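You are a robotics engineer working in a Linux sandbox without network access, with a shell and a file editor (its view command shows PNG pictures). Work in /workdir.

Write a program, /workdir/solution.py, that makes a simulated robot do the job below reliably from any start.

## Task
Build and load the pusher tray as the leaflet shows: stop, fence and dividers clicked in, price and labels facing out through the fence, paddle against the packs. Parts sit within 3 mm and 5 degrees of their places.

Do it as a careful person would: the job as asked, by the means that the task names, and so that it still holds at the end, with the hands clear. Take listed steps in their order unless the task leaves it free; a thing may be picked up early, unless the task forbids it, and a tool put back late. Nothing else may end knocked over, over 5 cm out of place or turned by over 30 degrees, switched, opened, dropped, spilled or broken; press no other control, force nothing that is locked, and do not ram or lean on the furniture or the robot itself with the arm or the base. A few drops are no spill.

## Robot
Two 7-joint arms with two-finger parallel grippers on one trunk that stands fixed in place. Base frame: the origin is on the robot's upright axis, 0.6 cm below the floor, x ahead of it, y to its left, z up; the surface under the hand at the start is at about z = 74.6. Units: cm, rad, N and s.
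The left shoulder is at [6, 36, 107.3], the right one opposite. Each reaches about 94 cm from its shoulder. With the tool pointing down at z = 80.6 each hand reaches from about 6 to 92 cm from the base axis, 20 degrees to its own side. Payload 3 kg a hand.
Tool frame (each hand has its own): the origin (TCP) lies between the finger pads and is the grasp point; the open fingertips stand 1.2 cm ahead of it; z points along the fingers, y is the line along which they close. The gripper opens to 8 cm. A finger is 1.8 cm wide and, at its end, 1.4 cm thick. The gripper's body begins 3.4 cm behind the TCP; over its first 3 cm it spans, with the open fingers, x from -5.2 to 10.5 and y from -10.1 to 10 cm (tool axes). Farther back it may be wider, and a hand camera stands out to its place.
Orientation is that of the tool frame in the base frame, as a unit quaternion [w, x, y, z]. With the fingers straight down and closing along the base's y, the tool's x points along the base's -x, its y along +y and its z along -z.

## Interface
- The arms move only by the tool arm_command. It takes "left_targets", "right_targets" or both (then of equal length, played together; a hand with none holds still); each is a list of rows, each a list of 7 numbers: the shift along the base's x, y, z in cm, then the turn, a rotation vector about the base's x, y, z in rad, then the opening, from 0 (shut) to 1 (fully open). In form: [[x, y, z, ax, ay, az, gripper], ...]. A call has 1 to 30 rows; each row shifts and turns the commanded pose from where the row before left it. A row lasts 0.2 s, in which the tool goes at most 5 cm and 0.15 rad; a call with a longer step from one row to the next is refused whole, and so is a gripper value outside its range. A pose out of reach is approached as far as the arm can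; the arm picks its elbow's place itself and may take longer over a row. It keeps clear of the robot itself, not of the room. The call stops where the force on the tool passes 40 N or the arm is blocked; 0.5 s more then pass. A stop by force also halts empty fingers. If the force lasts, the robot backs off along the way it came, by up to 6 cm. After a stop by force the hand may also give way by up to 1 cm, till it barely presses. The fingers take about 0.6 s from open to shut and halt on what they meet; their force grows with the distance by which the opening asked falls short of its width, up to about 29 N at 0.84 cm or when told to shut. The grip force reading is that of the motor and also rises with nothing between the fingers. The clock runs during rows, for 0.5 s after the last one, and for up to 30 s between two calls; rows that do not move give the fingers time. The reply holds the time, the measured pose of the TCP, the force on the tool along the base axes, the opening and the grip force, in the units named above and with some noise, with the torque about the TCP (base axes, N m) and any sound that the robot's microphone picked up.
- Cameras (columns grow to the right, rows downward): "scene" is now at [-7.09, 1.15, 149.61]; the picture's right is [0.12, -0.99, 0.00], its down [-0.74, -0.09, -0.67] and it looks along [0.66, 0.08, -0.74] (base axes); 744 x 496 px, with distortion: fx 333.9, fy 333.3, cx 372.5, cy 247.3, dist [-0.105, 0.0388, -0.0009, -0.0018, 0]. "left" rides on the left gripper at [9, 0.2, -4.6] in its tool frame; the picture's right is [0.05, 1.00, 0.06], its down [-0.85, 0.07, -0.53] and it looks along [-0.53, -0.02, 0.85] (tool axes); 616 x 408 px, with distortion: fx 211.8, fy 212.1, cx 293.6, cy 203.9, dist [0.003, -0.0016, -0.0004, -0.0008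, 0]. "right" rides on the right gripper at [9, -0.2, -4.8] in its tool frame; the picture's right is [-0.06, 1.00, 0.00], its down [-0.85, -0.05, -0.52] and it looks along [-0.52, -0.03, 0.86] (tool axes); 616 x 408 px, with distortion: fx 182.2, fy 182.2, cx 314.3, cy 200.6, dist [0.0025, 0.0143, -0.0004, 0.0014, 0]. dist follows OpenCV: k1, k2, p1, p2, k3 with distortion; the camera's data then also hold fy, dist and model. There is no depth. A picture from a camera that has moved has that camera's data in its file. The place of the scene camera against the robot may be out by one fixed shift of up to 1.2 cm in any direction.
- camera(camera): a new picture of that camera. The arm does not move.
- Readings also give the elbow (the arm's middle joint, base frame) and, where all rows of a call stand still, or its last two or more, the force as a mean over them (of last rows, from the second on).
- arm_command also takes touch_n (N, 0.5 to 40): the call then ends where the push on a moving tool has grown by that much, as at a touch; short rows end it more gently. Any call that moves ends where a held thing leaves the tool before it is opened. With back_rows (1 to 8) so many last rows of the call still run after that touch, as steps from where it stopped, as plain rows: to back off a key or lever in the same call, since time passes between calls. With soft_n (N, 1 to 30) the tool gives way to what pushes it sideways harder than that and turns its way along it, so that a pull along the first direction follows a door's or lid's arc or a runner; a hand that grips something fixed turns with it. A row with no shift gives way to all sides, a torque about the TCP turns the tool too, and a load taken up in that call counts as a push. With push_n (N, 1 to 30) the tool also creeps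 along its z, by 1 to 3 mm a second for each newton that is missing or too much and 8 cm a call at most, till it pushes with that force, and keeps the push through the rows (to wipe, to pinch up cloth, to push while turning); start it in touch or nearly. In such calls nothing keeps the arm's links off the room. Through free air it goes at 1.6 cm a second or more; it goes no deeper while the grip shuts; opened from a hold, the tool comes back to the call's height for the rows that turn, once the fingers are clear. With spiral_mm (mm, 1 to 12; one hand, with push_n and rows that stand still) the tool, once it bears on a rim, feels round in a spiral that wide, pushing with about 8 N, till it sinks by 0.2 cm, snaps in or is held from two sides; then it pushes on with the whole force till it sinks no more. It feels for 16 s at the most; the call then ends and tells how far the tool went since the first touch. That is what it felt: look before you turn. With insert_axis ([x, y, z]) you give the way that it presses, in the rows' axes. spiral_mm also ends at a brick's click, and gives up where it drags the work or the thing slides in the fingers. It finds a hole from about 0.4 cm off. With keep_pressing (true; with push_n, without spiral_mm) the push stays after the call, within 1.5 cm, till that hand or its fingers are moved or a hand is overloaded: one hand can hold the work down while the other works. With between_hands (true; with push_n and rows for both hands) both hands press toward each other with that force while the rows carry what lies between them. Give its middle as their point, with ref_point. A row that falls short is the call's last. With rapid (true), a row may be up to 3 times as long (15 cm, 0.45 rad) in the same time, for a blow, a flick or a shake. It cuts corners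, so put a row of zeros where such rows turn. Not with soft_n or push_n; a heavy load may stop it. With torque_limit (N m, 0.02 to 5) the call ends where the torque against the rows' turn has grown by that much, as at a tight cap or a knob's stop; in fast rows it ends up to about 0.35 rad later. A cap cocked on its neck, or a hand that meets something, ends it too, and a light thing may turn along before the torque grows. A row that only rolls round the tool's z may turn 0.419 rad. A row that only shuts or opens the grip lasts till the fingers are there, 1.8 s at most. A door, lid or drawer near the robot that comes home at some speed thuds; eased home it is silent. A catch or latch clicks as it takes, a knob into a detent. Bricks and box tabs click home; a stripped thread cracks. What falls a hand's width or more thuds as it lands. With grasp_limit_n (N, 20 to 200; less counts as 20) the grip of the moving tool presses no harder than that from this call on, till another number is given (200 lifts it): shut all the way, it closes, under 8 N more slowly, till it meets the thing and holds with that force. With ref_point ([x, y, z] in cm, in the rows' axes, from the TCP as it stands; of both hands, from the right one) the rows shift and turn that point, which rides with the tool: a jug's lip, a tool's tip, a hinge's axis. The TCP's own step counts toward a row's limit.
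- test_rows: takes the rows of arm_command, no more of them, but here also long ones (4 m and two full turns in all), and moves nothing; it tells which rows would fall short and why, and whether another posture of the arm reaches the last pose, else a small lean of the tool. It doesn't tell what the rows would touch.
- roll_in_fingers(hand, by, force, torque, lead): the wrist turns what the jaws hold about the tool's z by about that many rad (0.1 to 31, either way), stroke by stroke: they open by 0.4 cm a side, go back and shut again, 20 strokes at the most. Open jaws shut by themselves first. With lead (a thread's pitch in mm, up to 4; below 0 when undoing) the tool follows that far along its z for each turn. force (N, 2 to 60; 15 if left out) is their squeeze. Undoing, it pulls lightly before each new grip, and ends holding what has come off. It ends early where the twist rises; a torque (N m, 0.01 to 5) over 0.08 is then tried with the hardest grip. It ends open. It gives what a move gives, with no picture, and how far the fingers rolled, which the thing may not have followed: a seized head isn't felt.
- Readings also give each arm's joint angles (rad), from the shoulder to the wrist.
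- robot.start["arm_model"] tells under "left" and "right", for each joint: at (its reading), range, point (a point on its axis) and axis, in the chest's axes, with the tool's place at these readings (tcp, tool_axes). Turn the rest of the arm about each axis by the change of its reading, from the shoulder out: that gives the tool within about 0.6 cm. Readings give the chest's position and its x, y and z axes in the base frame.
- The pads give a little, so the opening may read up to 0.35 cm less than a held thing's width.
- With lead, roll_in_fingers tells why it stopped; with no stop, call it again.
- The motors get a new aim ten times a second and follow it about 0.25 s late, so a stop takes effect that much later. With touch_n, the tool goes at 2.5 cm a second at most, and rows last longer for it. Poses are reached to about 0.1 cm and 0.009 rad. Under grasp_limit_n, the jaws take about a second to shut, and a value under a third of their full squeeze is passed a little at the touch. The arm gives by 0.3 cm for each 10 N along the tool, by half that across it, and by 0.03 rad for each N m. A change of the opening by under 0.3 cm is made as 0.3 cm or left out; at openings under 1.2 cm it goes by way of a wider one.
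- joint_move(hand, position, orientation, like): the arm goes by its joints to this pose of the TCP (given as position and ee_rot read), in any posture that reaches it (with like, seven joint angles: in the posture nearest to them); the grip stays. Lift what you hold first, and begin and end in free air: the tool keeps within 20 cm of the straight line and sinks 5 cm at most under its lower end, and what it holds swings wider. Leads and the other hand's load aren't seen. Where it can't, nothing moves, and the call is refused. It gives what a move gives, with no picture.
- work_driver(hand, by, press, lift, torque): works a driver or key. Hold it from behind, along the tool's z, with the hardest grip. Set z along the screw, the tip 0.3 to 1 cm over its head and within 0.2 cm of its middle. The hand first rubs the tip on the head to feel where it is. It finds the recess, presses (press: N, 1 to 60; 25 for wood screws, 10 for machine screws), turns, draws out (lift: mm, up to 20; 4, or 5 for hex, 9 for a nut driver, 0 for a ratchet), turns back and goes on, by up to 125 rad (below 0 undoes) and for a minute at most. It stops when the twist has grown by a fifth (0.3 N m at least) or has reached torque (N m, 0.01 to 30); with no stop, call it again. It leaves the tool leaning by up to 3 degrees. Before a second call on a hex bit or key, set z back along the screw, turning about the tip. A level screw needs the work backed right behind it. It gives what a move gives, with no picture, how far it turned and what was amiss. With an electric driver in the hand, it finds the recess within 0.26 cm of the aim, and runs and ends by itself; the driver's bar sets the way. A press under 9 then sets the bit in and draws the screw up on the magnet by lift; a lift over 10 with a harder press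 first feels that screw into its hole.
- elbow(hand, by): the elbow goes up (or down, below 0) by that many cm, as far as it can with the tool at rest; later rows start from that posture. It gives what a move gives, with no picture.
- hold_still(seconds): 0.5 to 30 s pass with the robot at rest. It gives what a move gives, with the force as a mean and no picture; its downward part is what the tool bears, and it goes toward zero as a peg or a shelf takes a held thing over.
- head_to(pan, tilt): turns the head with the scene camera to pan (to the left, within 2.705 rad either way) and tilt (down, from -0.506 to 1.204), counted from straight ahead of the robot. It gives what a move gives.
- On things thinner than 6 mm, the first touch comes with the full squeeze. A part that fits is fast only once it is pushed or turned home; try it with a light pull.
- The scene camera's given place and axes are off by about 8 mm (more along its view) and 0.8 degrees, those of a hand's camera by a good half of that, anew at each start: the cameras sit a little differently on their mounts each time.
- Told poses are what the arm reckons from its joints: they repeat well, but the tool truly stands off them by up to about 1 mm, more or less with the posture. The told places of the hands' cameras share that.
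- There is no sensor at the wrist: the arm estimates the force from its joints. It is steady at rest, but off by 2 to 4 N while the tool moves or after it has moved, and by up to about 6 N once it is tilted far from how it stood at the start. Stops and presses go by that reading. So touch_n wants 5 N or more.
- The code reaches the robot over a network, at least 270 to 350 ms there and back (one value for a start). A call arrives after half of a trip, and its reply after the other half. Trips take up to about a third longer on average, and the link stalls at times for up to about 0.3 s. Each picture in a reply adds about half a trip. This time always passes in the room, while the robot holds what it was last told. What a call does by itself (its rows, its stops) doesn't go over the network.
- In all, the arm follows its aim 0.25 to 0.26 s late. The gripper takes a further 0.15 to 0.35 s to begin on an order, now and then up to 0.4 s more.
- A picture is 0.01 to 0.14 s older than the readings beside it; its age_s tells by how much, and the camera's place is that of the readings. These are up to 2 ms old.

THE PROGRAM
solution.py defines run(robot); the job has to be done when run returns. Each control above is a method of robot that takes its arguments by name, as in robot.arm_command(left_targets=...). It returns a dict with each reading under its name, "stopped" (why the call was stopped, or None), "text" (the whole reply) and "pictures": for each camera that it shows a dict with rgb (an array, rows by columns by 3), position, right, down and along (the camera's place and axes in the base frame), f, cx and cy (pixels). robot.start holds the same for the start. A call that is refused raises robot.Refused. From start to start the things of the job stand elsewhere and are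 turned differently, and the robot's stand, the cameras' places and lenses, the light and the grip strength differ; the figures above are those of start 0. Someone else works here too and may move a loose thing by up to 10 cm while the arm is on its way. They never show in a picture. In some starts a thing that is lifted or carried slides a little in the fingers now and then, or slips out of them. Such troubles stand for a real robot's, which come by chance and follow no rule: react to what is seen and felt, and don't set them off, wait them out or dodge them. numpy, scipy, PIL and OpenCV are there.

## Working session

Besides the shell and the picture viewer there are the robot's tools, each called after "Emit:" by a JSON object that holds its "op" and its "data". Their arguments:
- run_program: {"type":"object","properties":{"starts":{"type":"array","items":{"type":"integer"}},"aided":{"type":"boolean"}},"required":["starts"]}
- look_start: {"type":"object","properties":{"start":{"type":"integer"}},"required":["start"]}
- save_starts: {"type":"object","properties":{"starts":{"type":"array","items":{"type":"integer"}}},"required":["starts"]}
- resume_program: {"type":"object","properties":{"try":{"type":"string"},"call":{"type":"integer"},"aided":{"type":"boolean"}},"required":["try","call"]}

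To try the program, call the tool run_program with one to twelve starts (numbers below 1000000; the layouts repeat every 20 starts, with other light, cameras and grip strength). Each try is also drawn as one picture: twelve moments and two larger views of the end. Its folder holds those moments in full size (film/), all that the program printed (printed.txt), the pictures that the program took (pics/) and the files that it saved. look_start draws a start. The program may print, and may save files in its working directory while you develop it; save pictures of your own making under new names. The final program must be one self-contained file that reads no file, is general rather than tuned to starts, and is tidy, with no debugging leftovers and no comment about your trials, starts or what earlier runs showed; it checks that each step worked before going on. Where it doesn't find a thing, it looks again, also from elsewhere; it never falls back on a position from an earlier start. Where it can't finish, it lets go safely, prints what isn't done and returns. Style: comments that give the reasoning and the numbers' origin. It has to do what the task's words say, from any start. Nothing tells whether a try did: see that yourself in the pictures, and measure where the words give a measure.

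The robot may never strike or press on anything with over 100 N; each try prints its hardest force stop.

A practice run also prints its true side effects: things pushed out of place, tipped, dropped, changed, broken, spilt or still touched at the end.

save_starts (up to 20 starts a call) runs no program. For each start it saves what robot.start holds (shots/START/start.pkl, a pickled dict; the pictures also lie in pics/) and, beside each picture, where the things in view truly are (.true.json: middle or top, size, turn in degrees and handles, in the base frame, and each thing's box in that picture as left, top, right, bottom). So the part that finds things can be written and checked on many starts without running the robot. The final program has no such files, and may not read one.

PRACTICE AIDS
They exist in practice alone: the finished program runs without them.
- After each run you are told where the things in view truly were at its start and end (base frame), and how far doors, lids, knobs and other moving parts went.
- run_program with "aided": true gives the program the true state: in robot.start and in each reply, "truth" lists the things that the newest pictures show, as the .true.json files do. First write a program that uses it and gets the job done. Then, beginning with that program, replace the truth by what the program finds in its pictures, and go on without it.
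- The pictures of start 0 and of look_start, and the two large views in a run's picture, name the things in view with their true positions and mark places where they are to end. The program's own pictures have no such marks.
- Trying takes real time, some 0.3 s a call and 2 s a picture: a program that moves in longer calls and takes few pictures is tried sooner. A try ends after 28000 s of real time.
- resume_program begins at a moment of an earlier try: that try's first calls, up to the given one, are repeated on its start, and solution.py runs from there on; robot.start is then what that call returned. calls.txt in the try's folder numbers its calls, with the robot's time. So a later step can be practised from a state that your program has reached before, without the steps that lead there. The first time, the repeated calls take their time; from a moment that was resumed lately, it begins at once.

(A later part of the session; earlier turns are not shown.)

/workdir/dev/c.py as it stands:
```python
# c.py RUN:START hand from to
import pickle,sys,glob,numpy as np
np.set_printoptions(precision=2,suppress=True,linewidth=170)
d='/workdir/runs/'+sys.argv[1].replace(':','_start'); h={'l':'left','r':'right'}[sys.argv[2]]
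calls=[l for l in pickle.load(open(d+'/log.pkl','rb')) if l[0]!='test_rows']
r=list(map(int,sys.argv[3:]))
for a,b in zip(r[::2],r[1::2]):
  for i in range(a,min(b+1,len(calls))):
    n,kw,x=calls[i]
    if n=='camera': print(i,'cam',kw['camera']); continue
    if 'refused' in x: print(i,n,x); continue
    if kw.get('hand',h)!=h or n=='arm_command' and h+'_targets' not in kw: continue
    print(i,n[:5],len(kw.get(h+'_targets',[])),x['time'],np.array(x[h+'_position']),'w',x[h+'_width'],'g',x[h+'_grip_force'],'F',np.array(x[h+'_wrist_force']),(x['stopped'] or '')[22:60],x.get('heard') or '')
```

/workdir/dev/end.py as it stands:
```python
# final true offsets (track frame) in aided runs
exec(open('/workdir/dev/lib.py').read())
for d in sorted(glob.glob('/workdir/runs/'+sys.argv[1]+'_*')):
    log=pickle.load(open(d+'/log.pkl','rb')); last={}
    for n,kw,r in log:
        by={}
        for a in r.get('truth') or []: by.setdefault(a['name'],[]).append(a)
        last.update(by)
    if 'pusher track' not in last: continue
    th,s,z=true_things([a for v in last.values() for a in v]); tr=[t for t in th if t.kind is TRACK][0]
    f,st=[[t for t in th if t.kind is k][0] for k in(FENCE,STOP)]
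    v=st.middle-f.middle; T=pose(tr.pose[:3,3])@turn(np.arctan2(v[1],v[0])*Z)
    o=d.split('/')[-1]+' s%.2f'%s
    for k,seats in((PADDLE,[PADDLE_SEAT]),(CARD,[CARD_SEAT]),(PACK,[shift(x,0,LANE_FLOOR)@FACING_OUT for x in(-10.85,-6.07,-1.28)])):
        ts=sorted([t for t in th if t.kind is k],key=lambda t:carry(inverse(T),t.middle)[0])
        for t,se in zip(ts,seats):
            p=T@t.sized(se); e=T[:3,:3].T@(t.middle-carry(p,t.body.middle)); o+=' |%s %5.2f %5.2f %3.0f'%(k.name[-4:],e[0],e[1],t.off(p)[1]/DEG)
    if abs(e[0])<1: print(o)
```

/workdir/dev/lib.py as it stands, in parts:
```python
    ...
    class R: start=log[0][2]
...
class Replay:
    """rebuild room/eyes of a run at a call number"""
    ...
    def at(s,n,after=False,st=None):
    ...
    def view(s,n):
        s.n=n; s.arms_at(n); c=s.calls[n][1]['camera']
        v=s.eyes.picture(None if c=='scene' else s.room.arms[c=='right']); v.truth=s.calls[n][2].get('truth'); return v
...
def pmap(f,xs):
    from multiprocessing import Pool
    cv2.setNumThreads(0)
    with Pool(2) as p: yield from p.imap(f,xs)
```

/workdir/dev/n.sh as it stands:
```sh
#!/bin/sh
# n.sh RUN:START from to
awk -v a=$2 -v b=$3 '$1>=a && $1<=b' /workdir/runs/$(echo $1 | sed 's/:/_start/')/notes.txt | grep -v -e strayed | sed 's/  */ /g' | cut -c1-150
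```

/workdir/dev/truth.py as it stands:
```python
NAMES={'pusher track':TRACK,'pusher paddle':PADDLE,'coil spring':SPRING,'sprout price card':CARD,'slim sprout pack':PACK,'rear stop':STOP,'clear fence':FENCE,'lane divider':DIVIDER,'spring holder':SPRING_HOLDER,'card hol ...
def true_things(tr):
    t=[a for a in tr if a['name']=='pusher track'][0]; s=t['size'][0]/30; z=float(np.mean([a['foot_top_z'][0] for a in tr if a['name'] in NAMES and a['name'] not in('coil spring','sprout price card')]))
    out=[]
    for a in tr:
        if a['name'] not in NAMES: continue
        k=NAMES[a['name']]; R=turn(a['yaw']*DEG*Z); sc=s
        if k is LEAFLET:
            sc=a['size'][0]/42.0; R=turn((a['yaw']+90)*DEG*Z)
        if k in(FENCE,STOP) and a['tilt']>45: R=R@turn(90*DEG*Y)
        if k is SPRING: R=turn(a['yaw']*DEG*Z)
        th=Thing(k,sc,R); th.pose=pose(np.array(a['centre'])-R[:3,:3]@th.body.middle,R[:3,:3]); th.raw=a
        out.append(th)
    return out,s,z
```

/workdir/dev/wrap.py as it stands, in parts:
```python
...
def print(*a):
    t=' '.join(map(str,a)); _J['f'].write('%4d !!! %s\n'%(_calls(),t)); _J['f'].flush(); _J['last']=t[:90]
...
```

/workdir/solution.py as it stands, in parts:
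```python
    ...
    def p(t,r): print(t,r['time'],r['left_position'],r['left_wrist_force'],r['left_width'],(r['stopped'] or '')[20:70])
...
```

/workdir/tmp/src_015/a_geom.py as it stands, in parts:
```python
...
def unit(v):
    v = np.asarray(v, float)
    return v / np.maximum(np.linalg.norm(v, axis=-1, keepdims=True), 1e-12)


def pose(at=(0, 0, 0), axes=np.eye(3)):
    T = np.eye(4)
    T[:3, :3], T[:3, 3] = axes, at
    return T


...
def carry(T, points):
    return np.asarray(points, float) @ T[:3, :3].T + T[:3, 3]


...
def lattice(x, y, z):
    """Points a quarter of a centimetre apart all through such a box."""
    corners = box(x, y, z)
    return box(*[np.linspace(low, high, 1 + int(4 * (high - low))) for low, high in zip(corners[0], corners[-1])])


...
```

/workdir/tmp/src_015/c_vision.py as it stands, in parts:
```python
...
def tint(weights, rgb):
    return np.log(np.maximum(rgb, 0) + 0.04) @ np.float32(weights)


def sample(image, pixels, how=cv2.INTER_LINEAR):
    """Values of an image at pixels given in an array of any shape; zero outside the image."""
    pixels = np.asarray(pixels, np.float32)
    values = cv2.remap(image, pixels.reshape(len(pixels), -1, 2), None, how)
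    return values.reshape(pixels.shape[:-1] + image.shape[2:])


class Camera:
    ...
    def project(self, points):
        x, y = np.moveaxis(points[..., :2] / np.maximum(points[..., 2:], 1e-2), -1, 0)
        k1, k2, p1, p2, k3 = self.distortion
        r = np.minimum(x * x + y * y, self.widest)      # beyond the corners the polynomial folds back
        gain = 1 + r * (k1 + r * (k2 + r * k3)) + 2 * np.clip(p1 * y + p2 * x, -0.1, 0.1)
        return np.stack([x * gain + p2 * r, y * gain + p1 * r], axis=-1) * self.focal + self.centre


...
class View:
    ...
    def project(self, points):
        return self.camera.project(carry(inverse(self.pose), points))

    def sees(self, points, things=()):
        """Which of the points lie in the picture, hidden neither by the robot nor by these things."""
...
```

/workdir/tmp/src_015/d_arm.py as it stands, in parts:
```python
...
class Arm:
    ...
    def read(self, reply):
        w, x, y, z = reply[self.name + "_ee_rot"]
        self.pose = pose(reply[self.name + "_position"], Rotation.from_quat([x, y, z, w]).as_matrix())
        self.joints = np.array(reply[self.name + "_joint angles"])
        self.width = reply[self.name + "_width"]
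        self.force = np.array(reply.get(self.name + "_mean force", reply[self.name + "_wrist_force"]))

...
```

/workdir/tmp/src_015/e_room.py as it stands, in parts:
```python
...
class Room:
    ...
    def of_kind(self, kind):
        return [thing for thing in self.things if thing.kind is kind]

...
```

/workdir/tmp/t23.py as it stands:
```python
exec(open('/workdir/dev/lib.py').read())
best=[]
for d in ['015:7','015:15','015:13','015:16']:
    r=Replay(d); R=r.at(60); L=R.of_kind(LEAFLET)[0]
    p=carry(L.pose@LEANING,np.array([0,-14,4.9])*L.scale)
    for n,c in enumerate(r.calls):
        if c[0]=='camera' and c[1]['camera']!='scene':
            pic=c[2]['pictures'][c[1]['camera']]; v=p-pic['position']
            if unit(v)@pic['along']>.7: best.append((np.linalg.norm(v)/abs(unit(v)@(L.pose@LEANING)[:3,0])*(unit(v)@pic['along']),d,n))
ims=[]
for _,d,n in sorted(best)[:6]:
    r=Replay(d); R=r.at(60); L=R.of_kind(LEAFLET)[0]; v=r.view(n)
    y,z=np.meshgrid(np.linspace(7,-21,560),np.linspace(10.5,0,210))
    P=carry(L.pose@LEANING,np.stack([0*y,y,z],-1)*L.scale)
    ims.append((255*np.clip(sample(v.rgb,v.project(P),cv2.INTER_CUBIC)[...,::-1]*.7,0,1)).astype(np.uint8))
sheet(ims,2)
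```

View /workdir/tmp/m.png

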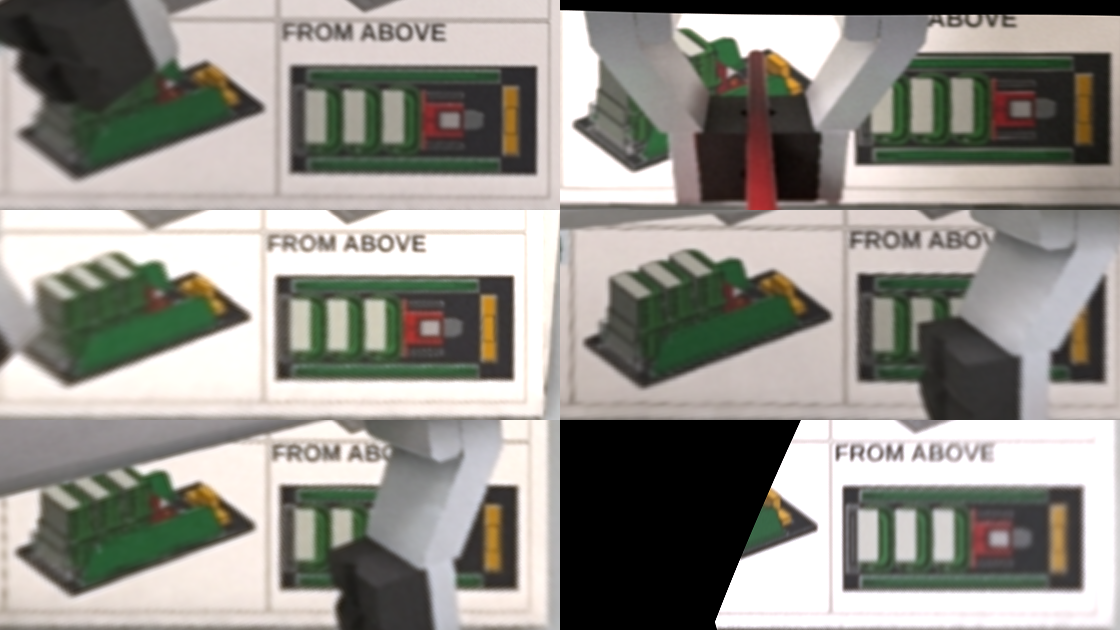

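```bash
cd /workdir && cat > tmp/t24.py <<'E'
exec(open('/workdir/tmp/t23.py').read().split('ims=[]')[0].replace("'015:16'","'015:16','015:11','015:19','015:14'"))
ims=[]
for _,d,n in sorted(best)[:14]:
    r=Replay(d); R=r.at(60); L=R.of_kind(LEAFLET)[0]; v=r.view(n)
    y,z=np.meshgrid(np.linspace(-5.5,-21.5,800),np.linspace(9,0.5,425))
    P=carry(L.pose@LEANING,np.stack([0*y,y,z],-1)*L.scale)
    if v.sees(P[::20,::20].reshape(-1,3)).mean()<.97: continue
    im=sample(v.rgb,v.project(P),cv2.INTER_CUBIC); g=im.mean(2); w=np.percentile(g,85); k=np.percentile(g,8)
    m=np.uint8(g<(w+k)/2); m=cv2.morphologyEx(m,cv2.MORPH_OPEN,np.ones((15,15)))
    c=max(cv2.findContours(m,0,1)[0],key=cv2.contourArea)[:,0].astype(float); x0,y0=c.min(0);x1,y1=c.max(0)
    def ln(s): vx,vy,px,py=cv2.fitLine(np.float32(c[s]),cv2.DIST_HUBER,0,.01,.01)[:,0]; return np.cross([px,py,1],[px+vx,py+vy,1])
    iy=(c[:,1]>y0+25)&(c[:,1]<y1-25); ix=(c[:,0]>x0+25)&(c[:,0]<x1-25)
    l,rr,t,b=ln(iy&(c[:,0]<x0+20)),ln(iy&(c[:,0]>x1-20)),ln(ix&(c[:,1]<y0+20)),ln(ix&(c[:,1]>y1-20))
    q=np.array([np.cross(a,e) for a,e in((l,t),(rr,t),(rr,b),(l,b))]); q=q[:,:2]/q[:,2:]
    H=cv2.getPerspectiveTransform(np.float32(q),np.float32([(0,0),(1200,0),(1200,528),(0,528)]))
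    ims.append(cv2.warpPerspective(im/w,H,(1200,528),flags=cv2.INTER_CUBIC))
print(len(ims)); im=np.median(ims,0)
def edges(p,th): 
    s=np.gradient(cv2.GaussianBlur(p[None].astype(np.float32),(0,0),2)[0]); a=abs(s); return [round(i/40-15,2)*1 for i in range(1,len(p)-1) if a[i]>=a[i-1] and a[i]>a[i+1] and a[i]>th*a.max()]
print('white',edges(im[200:330].mean((0,2)),.5)); print('red',edges((im[...,0]-im[...,1])[190:205].mean(0),.4),'plate',edges((im[...,0]-im[...,1])[130:170].mean(0),.15)); print('spring',edges(im[250:280,:,2].mean(0),.3))
o=(255*np.clip(im[...,::-1]*1.1,0,1)**.8).astype(np.uint8).copy()
for x in range(-15,16): cv2.line(o,(40*(x+15),0),(40*(x+15),12),(255,255,255)); cv2.putText(o,str(x),(40*(x+15)-8,24),0,.35,(255,255,255))
cv2.imwrite('tmp/m.png',o)
E
OMP_NUM_THREADS=1 python tmp/t24.py; sh dev/n.sh 015:17 599 620
```

```text
7
white [-14.9, -13.2, -10.62, -8.38, -5.9, -3.65, -1.15, 14.88]
red [-10.9, -9.43, -8.5, -5.43, 1.1, 6.07, 11.1] plate [-14.62, -14.5, -12.78, -10.9, -10.47, -9.6, -9.4, -8.53, -8.38, -8.15, -6.12, -5.9, -5.6, -4.97, -4.68, -3.82, -3.68, -3.45, -1.45, -1.2, -0.78, -0.2, 1.1, 1.55, 1.77, 10.27, 10.52, 11.07, 11.52, 12.45, 12.85, 14.52, 14.65, 14.9]
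spring [-14.93, -13.22, -13.07, -10.6, -8.38, -5.93, -3.6, -1.12, 3.25, 5.57, 8.45, 10.75, 14.88]
 599 1159 load pack sup 0.63 moved 0.09 0.8 err(0.08 0.05 -0.02|2 t0) 0.63 0.91
 609 1179 lower pack 0.00 -0.01 -0.01 0.11
 614 1184 confirm track sup 0.92 moved 0.02 0.0 err(0.16 0.03 -0.13|0 t0) 0.92 0.00
 614 1184 confirm pack sup 0.57 moved 0.03 0.3 err(0.21 -0.00 -0.14|1 t0) 0.64 0.84
 614 1184 check pack 1.00 0.03 0.00
 614 1184 STEP finish 120.23
 617 !!! The tray is built and loaded.
 617 1195 END 120.29
```

View /workdir/tmp/m.png

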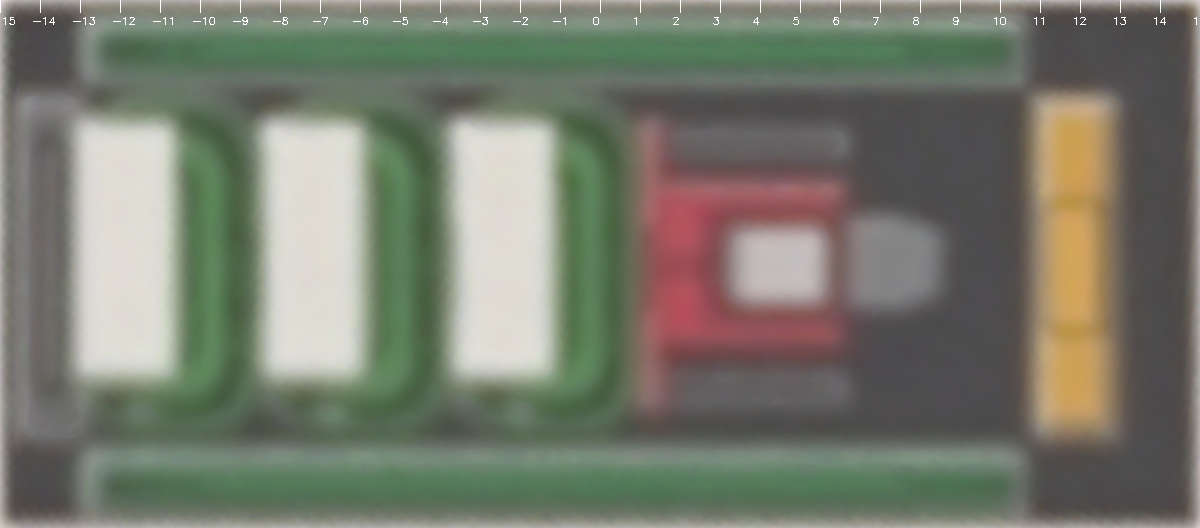

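```bash
cd /workdir
echo == 11; sh dev/n.sh 015:11 222 236| grep -v "confirm track"; python dev/c.py 015:11 l 228 236; echo == 13; sh dev/n.sh 015:13 238 252 | grep -v "confirm track"; python dev/c.py 015:13 l 243 250 526 536; python dev/c.py 015:13 r 526 536; echo == 19; sh dev/n.sh 015:19 170 184;  python dev/c.py 015:19 r 175 182; echo == 7; sh dev/n.sh 015:7 160 230 | grep -v "confirm track"
```

```text
== 11
 223 452 confirm stop sup 0.79 moved 0.01 0.0 err(-0.02 0.05 -0.00|0 t90) 0.88 0.00
 225 458 confirm stop sup 0.77 moved 0.03 0.2 err(-0.05 0.05 -0.00|0 t90) 0.87 0.00
 228 464 grip stop 0.00 3.23 3.33 0.02 -0.10 0.03
 233 474 refused 65.17 -26.12 90.53
 234 !!! Trouble: the left arm fell short
 234 480 plan stop 9.34 -1.00 0.00 0.00
231 arm_c 1 471.6 [ 38.    61.98 109.99] w 7.96 g 0.0 F [-0.1  0.5 -1.2]  
232 joint 0 473.8 [ 74.03  30.17 106.94] w 7.96 g 0.1 F [ 0.4  0.3 -0.5]  
233 joint_move {'refused': 'it found no way there; nothing moved'}
234 arm_c 24 479.7 [ 65.74 -25.17  90.89] w 7.96 g 0.0 F [-1.4  1.8 -1.5]  
236 joint 0 486.4 [ 57.63 -25.12  90.59] w 7.96 g 0.0 F [-1.  -0.8 -2.9]  
== 13
 240 495 down pack 0.08
 243 499 plan stop 9.24 1.00 0.00 0.00
 246 !!! Trouble: the left arm has no clear way
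 247 513 plan stop 10.08 -1.00 0.00 0.00
 251 521 confirm stop sup 0.78 moved 0.11 0.0 err(-0.07 0.02 -0.07|0 t90) 0.86 0.00
245 joint 0 508.6 [ 63.54  25.72 106.86] w 7.99 g 0.0 F [ 0.5 -0.4  0.3]  
246 joint 0 511.7 [ 38.06  61.98 109.96] w 7.99 g 0.0 F [ 0.2 -0.7 -0.2]  
526 arm_c 1 1023.3 [49.97 -1.82 86.25] w 5.92 g 0.0 F [ 0.2 -0.4  0.2]  
527 arm_c 3 1024.7 [49.96 -1.81 88.18] w 5.92 g 0.1 F [0.5 0.5 0.9]  
528 arm_c 2 1026.1 [49.97 -1.78 92.23] w 5.92 g 0.0 F [ 1.5 -0.4  0. ]  
529 cam left
530 cam right
531 arm_c 16 1031.5 [ 49.96  -1.79 100.25] w 5.92 g 0.0 F [ 1.2 -0.7  0.1]  
532 arm_c 1 1032.9 [ 49.96  -1.79 100.23] w 7.41 g 0.1 F [ 1.2 -0.7  0.2]  
533 arm_c 16 1037.1 [ 49.99  -1.78 108.23] w 7.41 g 0.0 F [ 0.6 -0.3 -0.4]  
534 joint 0 1039.6 [ 55.7   35.29 110.27] w 7.41 g 0.1 F [ 1.  -0.6  0.7]  
535 joint 0 1042.2 [ 37.97  62.01 110.  ] w 7.41 g 0.1 F [-0.1 -0.3  1.3]  
529 cam left
530 cam right
536 joint 0 1046.5 [ 38.03 -62.01 110.  ] w 7.96 g 0.0 F [ 1.4 -0.7 -0.5]  
== 19
 172 366 confirm fence sup 0.64 moved 0.11 0.1 err(-0.08 0.02 -0.06|120 t90) 0.71 0.00
 174 369 confirm fence sup 0.62 moved 0.03 0.2 err(-0.05 0.00 -0.07|120 t90) 0.71 0.00
 177 377 grip fence 0.00 1.27 1.26 0.04 0.01 0.08
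 178 !!! Trouble: the right arm has no clear way
 178 379 plan fence 6.09 -1.00 0.00 0.00
175 arm_c 1 370.8 [ 53.41 -42.31  84.55] w 5.21 g 0.1 F [ 0.5 -0.4 -0.5]  
176 arm_c 20 375.7 [ 53.43 -42.27  79.8 ] w 3.81 g 0.1 F [1.  0.3 0.3]  
177 arm_c 1 377.1 [ 53.41 -42.27  79.79] w 1.27 g 28.0 F [ 1.  -0.1  0.2]  
178 arm_c 4 378.7 [ 53.38 -42.29  83.29] w 1.27 g 28.4 F [ 0.8 -0.3 -2.3]  
179 arm_c 3 381.4 [ 53.41 -42.32  88.88] w 1.27 g 27.6 F [ 1.3  1.9 -1.3]  
180 joint 0 384.9 [ 59.54 -17.15  88.61] w 1.27 g 28.1 F [ 0.3 -1.8 -0.5]  
181 joint 0 387.8 [48.35 10.2  88.89] w 1.27 g 27.9 F [2.6 0.1 0.6]  
182 arm_c 4 389.6 [48.33 10.18 79.92] w 1.27 g 28.4 F [ 2.6 -0.4  0. ]  
== 7
 161 329 confirm fence sup 0.62 moved 0.40 0.7 err(-0.24 -0.31 -0.12|120 t90) 0.65 0.00
 163 332 confirm fence sup 0.72 moved 0.22 0.5 err(-0.10 -0.13 -0.13|119 t90) 0.70 0.00
 166 341 grip fence 0.00 1.23 1.24 0.08 0.01 -0.02
 175 358 load fence sup 0.81 moved 0.14 0.2 err(-0.01 0.04 -0.06|0 t0) 0.81 0.82
 183 368 lower fence 0.00 -0.04 0.04 1.13
 191 377 lower fence 0.10 -0.03 -0.01 1.16
 200 388 lower fence -0.10 0.05 0.03 1.13
 202 390 lower fence 0.20 0.03 0.22 1.53
 211 401 lower fence -0.20 -0.02 0.01 1.12
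 212 !!! Trouble: the fence does not go into its seat
 213 404 plan fence 1.06 -1.00 1.00 0.00
 217 408 load fence sup 0.84 moved 0.97 0.7 err(-0.02 0.02 -0.07|1 t1) 0.37 0.83
 225 421 lower fence 0.00 -0.02 0.03 0.18
```

```bash
cd /workdir && cat > tmp/t25.py <<'E'
exec(open('/workdir/dev/lib.py').read())
def one(d):
    r=Replay(d); out=[]; done=set()
    for st in r.states:
        if st[2] in('card','load','check') and st[4]['things'][st[3]][0]=='price card' and len(done)<7:
            R=r.at(st[1],st=st); c=R.of_kind(CARD)[0]
            if st[5] is not None: c.pose=st[5]
            for n in (st[1]-1,st[1]):
                if r.calls[n][0]!='camera' or n in done: continue
                done.add(n); v=r.view(n); side=unit(c.middle-v.eye)@c.pose[:3,1]
                P=carry(c.pose,lattice(2.6,0,(4.15,5.15))*c.scale); sh=v.sees(P,[t for t in R.things if t is not c])
                if abs(side)>.25 and sh.mean()>.15:
                    g=tint((-1,1,0),sample(v.rgb,v.project(P[sh]))); out.append('%s %.1f %.1f:%5.2f %5.2f'%(st[2][:2],abs(side),sh.mean(),np.median(g),np.mean(g)))
    return d[5:]+' '+' | '.join(out)
for o in pmap(one,sorted(glob.glob('runs/01[125]_*'))):
    if ':' in o: print(o)
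E
OMP_NUM_THREADS=1 python tmp/t25.py
```

```text
011_start1 ca 0.7 1.0:-0.04 -0.04 | lo 0.8 0.4: 0.12  0.12 | ch 0.7 1.0: 0.14  0.14
012_start10 ca 0.7 1.0: 0.15  0.17 | lo 0.8 0.2:-0.01 -0.01 | ch 0.7 1.0:-0.05 -0.05
012_start2 ca 0.8 1.0: 0.21  0.26 | lo 0.8 0.4: 0.16  0.16 | ch 0.7 1.0: 0.20  0.21
012_start3 ca 0.7 1.0: 0.00  0.00
012_start4 ca 0.8 1.0:-0.04 -0.04 | lo 0.8 0.4:-0.06 -0.06 | ch 0.7 1.0:-0.08 -0.08
012_start5 ca 0.5 1.0:-0.02 -0.02 | lo 0.8 0.2: 0.16  0.19 | ch 0.7 1.0: 0.20  0.22
012_start6 ca 0.7 1.0: 0.23  0.25 | lo 0.8 0.4: 0.17  0.18 | ch 0.7 1.0: 0.20  0.22
012_start7 ca 0.8 1.0:-0.00 -0.00 | lo 0.6 0.3:-0.03 -0.03 | ch 0.6 1.0:-0.05 -0.05
012_start8 ca 0.8 1.0:-0.04 -0.04 | lo 0.8 0.3:-0.07 -0.07 | ch 0.7 1.0:-0.09 -0.09
015_start11 ca 0.7 1.0:-0.04 -0.04 | lo 0.7 0.4: 0.15  0.15 | ch 0.7 1.0: 0.15  0.15
015_start12 ca 0.8 1.0: 0.14  0.15 | lo 0.8 0.3:-0.04 -0.04 | lo 0.8 0.3:-0.04 -0.04 | lo 0.8 0.3:-0.04 -0.04
015_start13 ca 0.7 1.0:-0.02 -0.02 | lo 0.8 0.4:-0.03 -0.03 | ch 0.7 1.0:-0.04 -0.04
015_start14 ca 0.8 1.0:-0.00 -0.00 | lo 0.8 0.3:-0.02 -0.02
015_start15 ca 0.8 1.0:-0.03 -0.03 | lo 0.8 0.4:-0.05 -0.05 | ch 0.7 1.0:-0.07 -0.07
015_start16 ca 0.7 1.0:-0.03 -0.03 | lo 0.8 0.3:-0.04 -0.04 | ch 0.7 1.0:-0.07 -0.07
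015_start17 ca 0.8 1.0:-0.01 -0.01 | lo 0.8 0.3:-0.04 -0.04 | ch 0.7 1.0:-0.05 -0.05
015_start19 ca 0.6 1.0:-0.01 -0.01 | lo 0.8 0.4: 0.19  0.21 | ch 0.7 1.0: 0.20  0.21
015_start3 ca 0.7 1.0: 0.00  0.00 | lo 0.8 0.4: 0.18  0.18 | ch 0.7 1.0: 0.19  0.19
015_start7 ca 0.8 1.0:-0.00 -0.00 | lo 0.6 0.3:-0.04 -0.04 | ch 0.6 1.0:-0.04 -0.04
015_start9 ca 0.7 1.0:-0.02 -0.02 | lo 0.8 0.4: 0.17  0.19 | ch 0.7 1.0: 0.19  0.20
```

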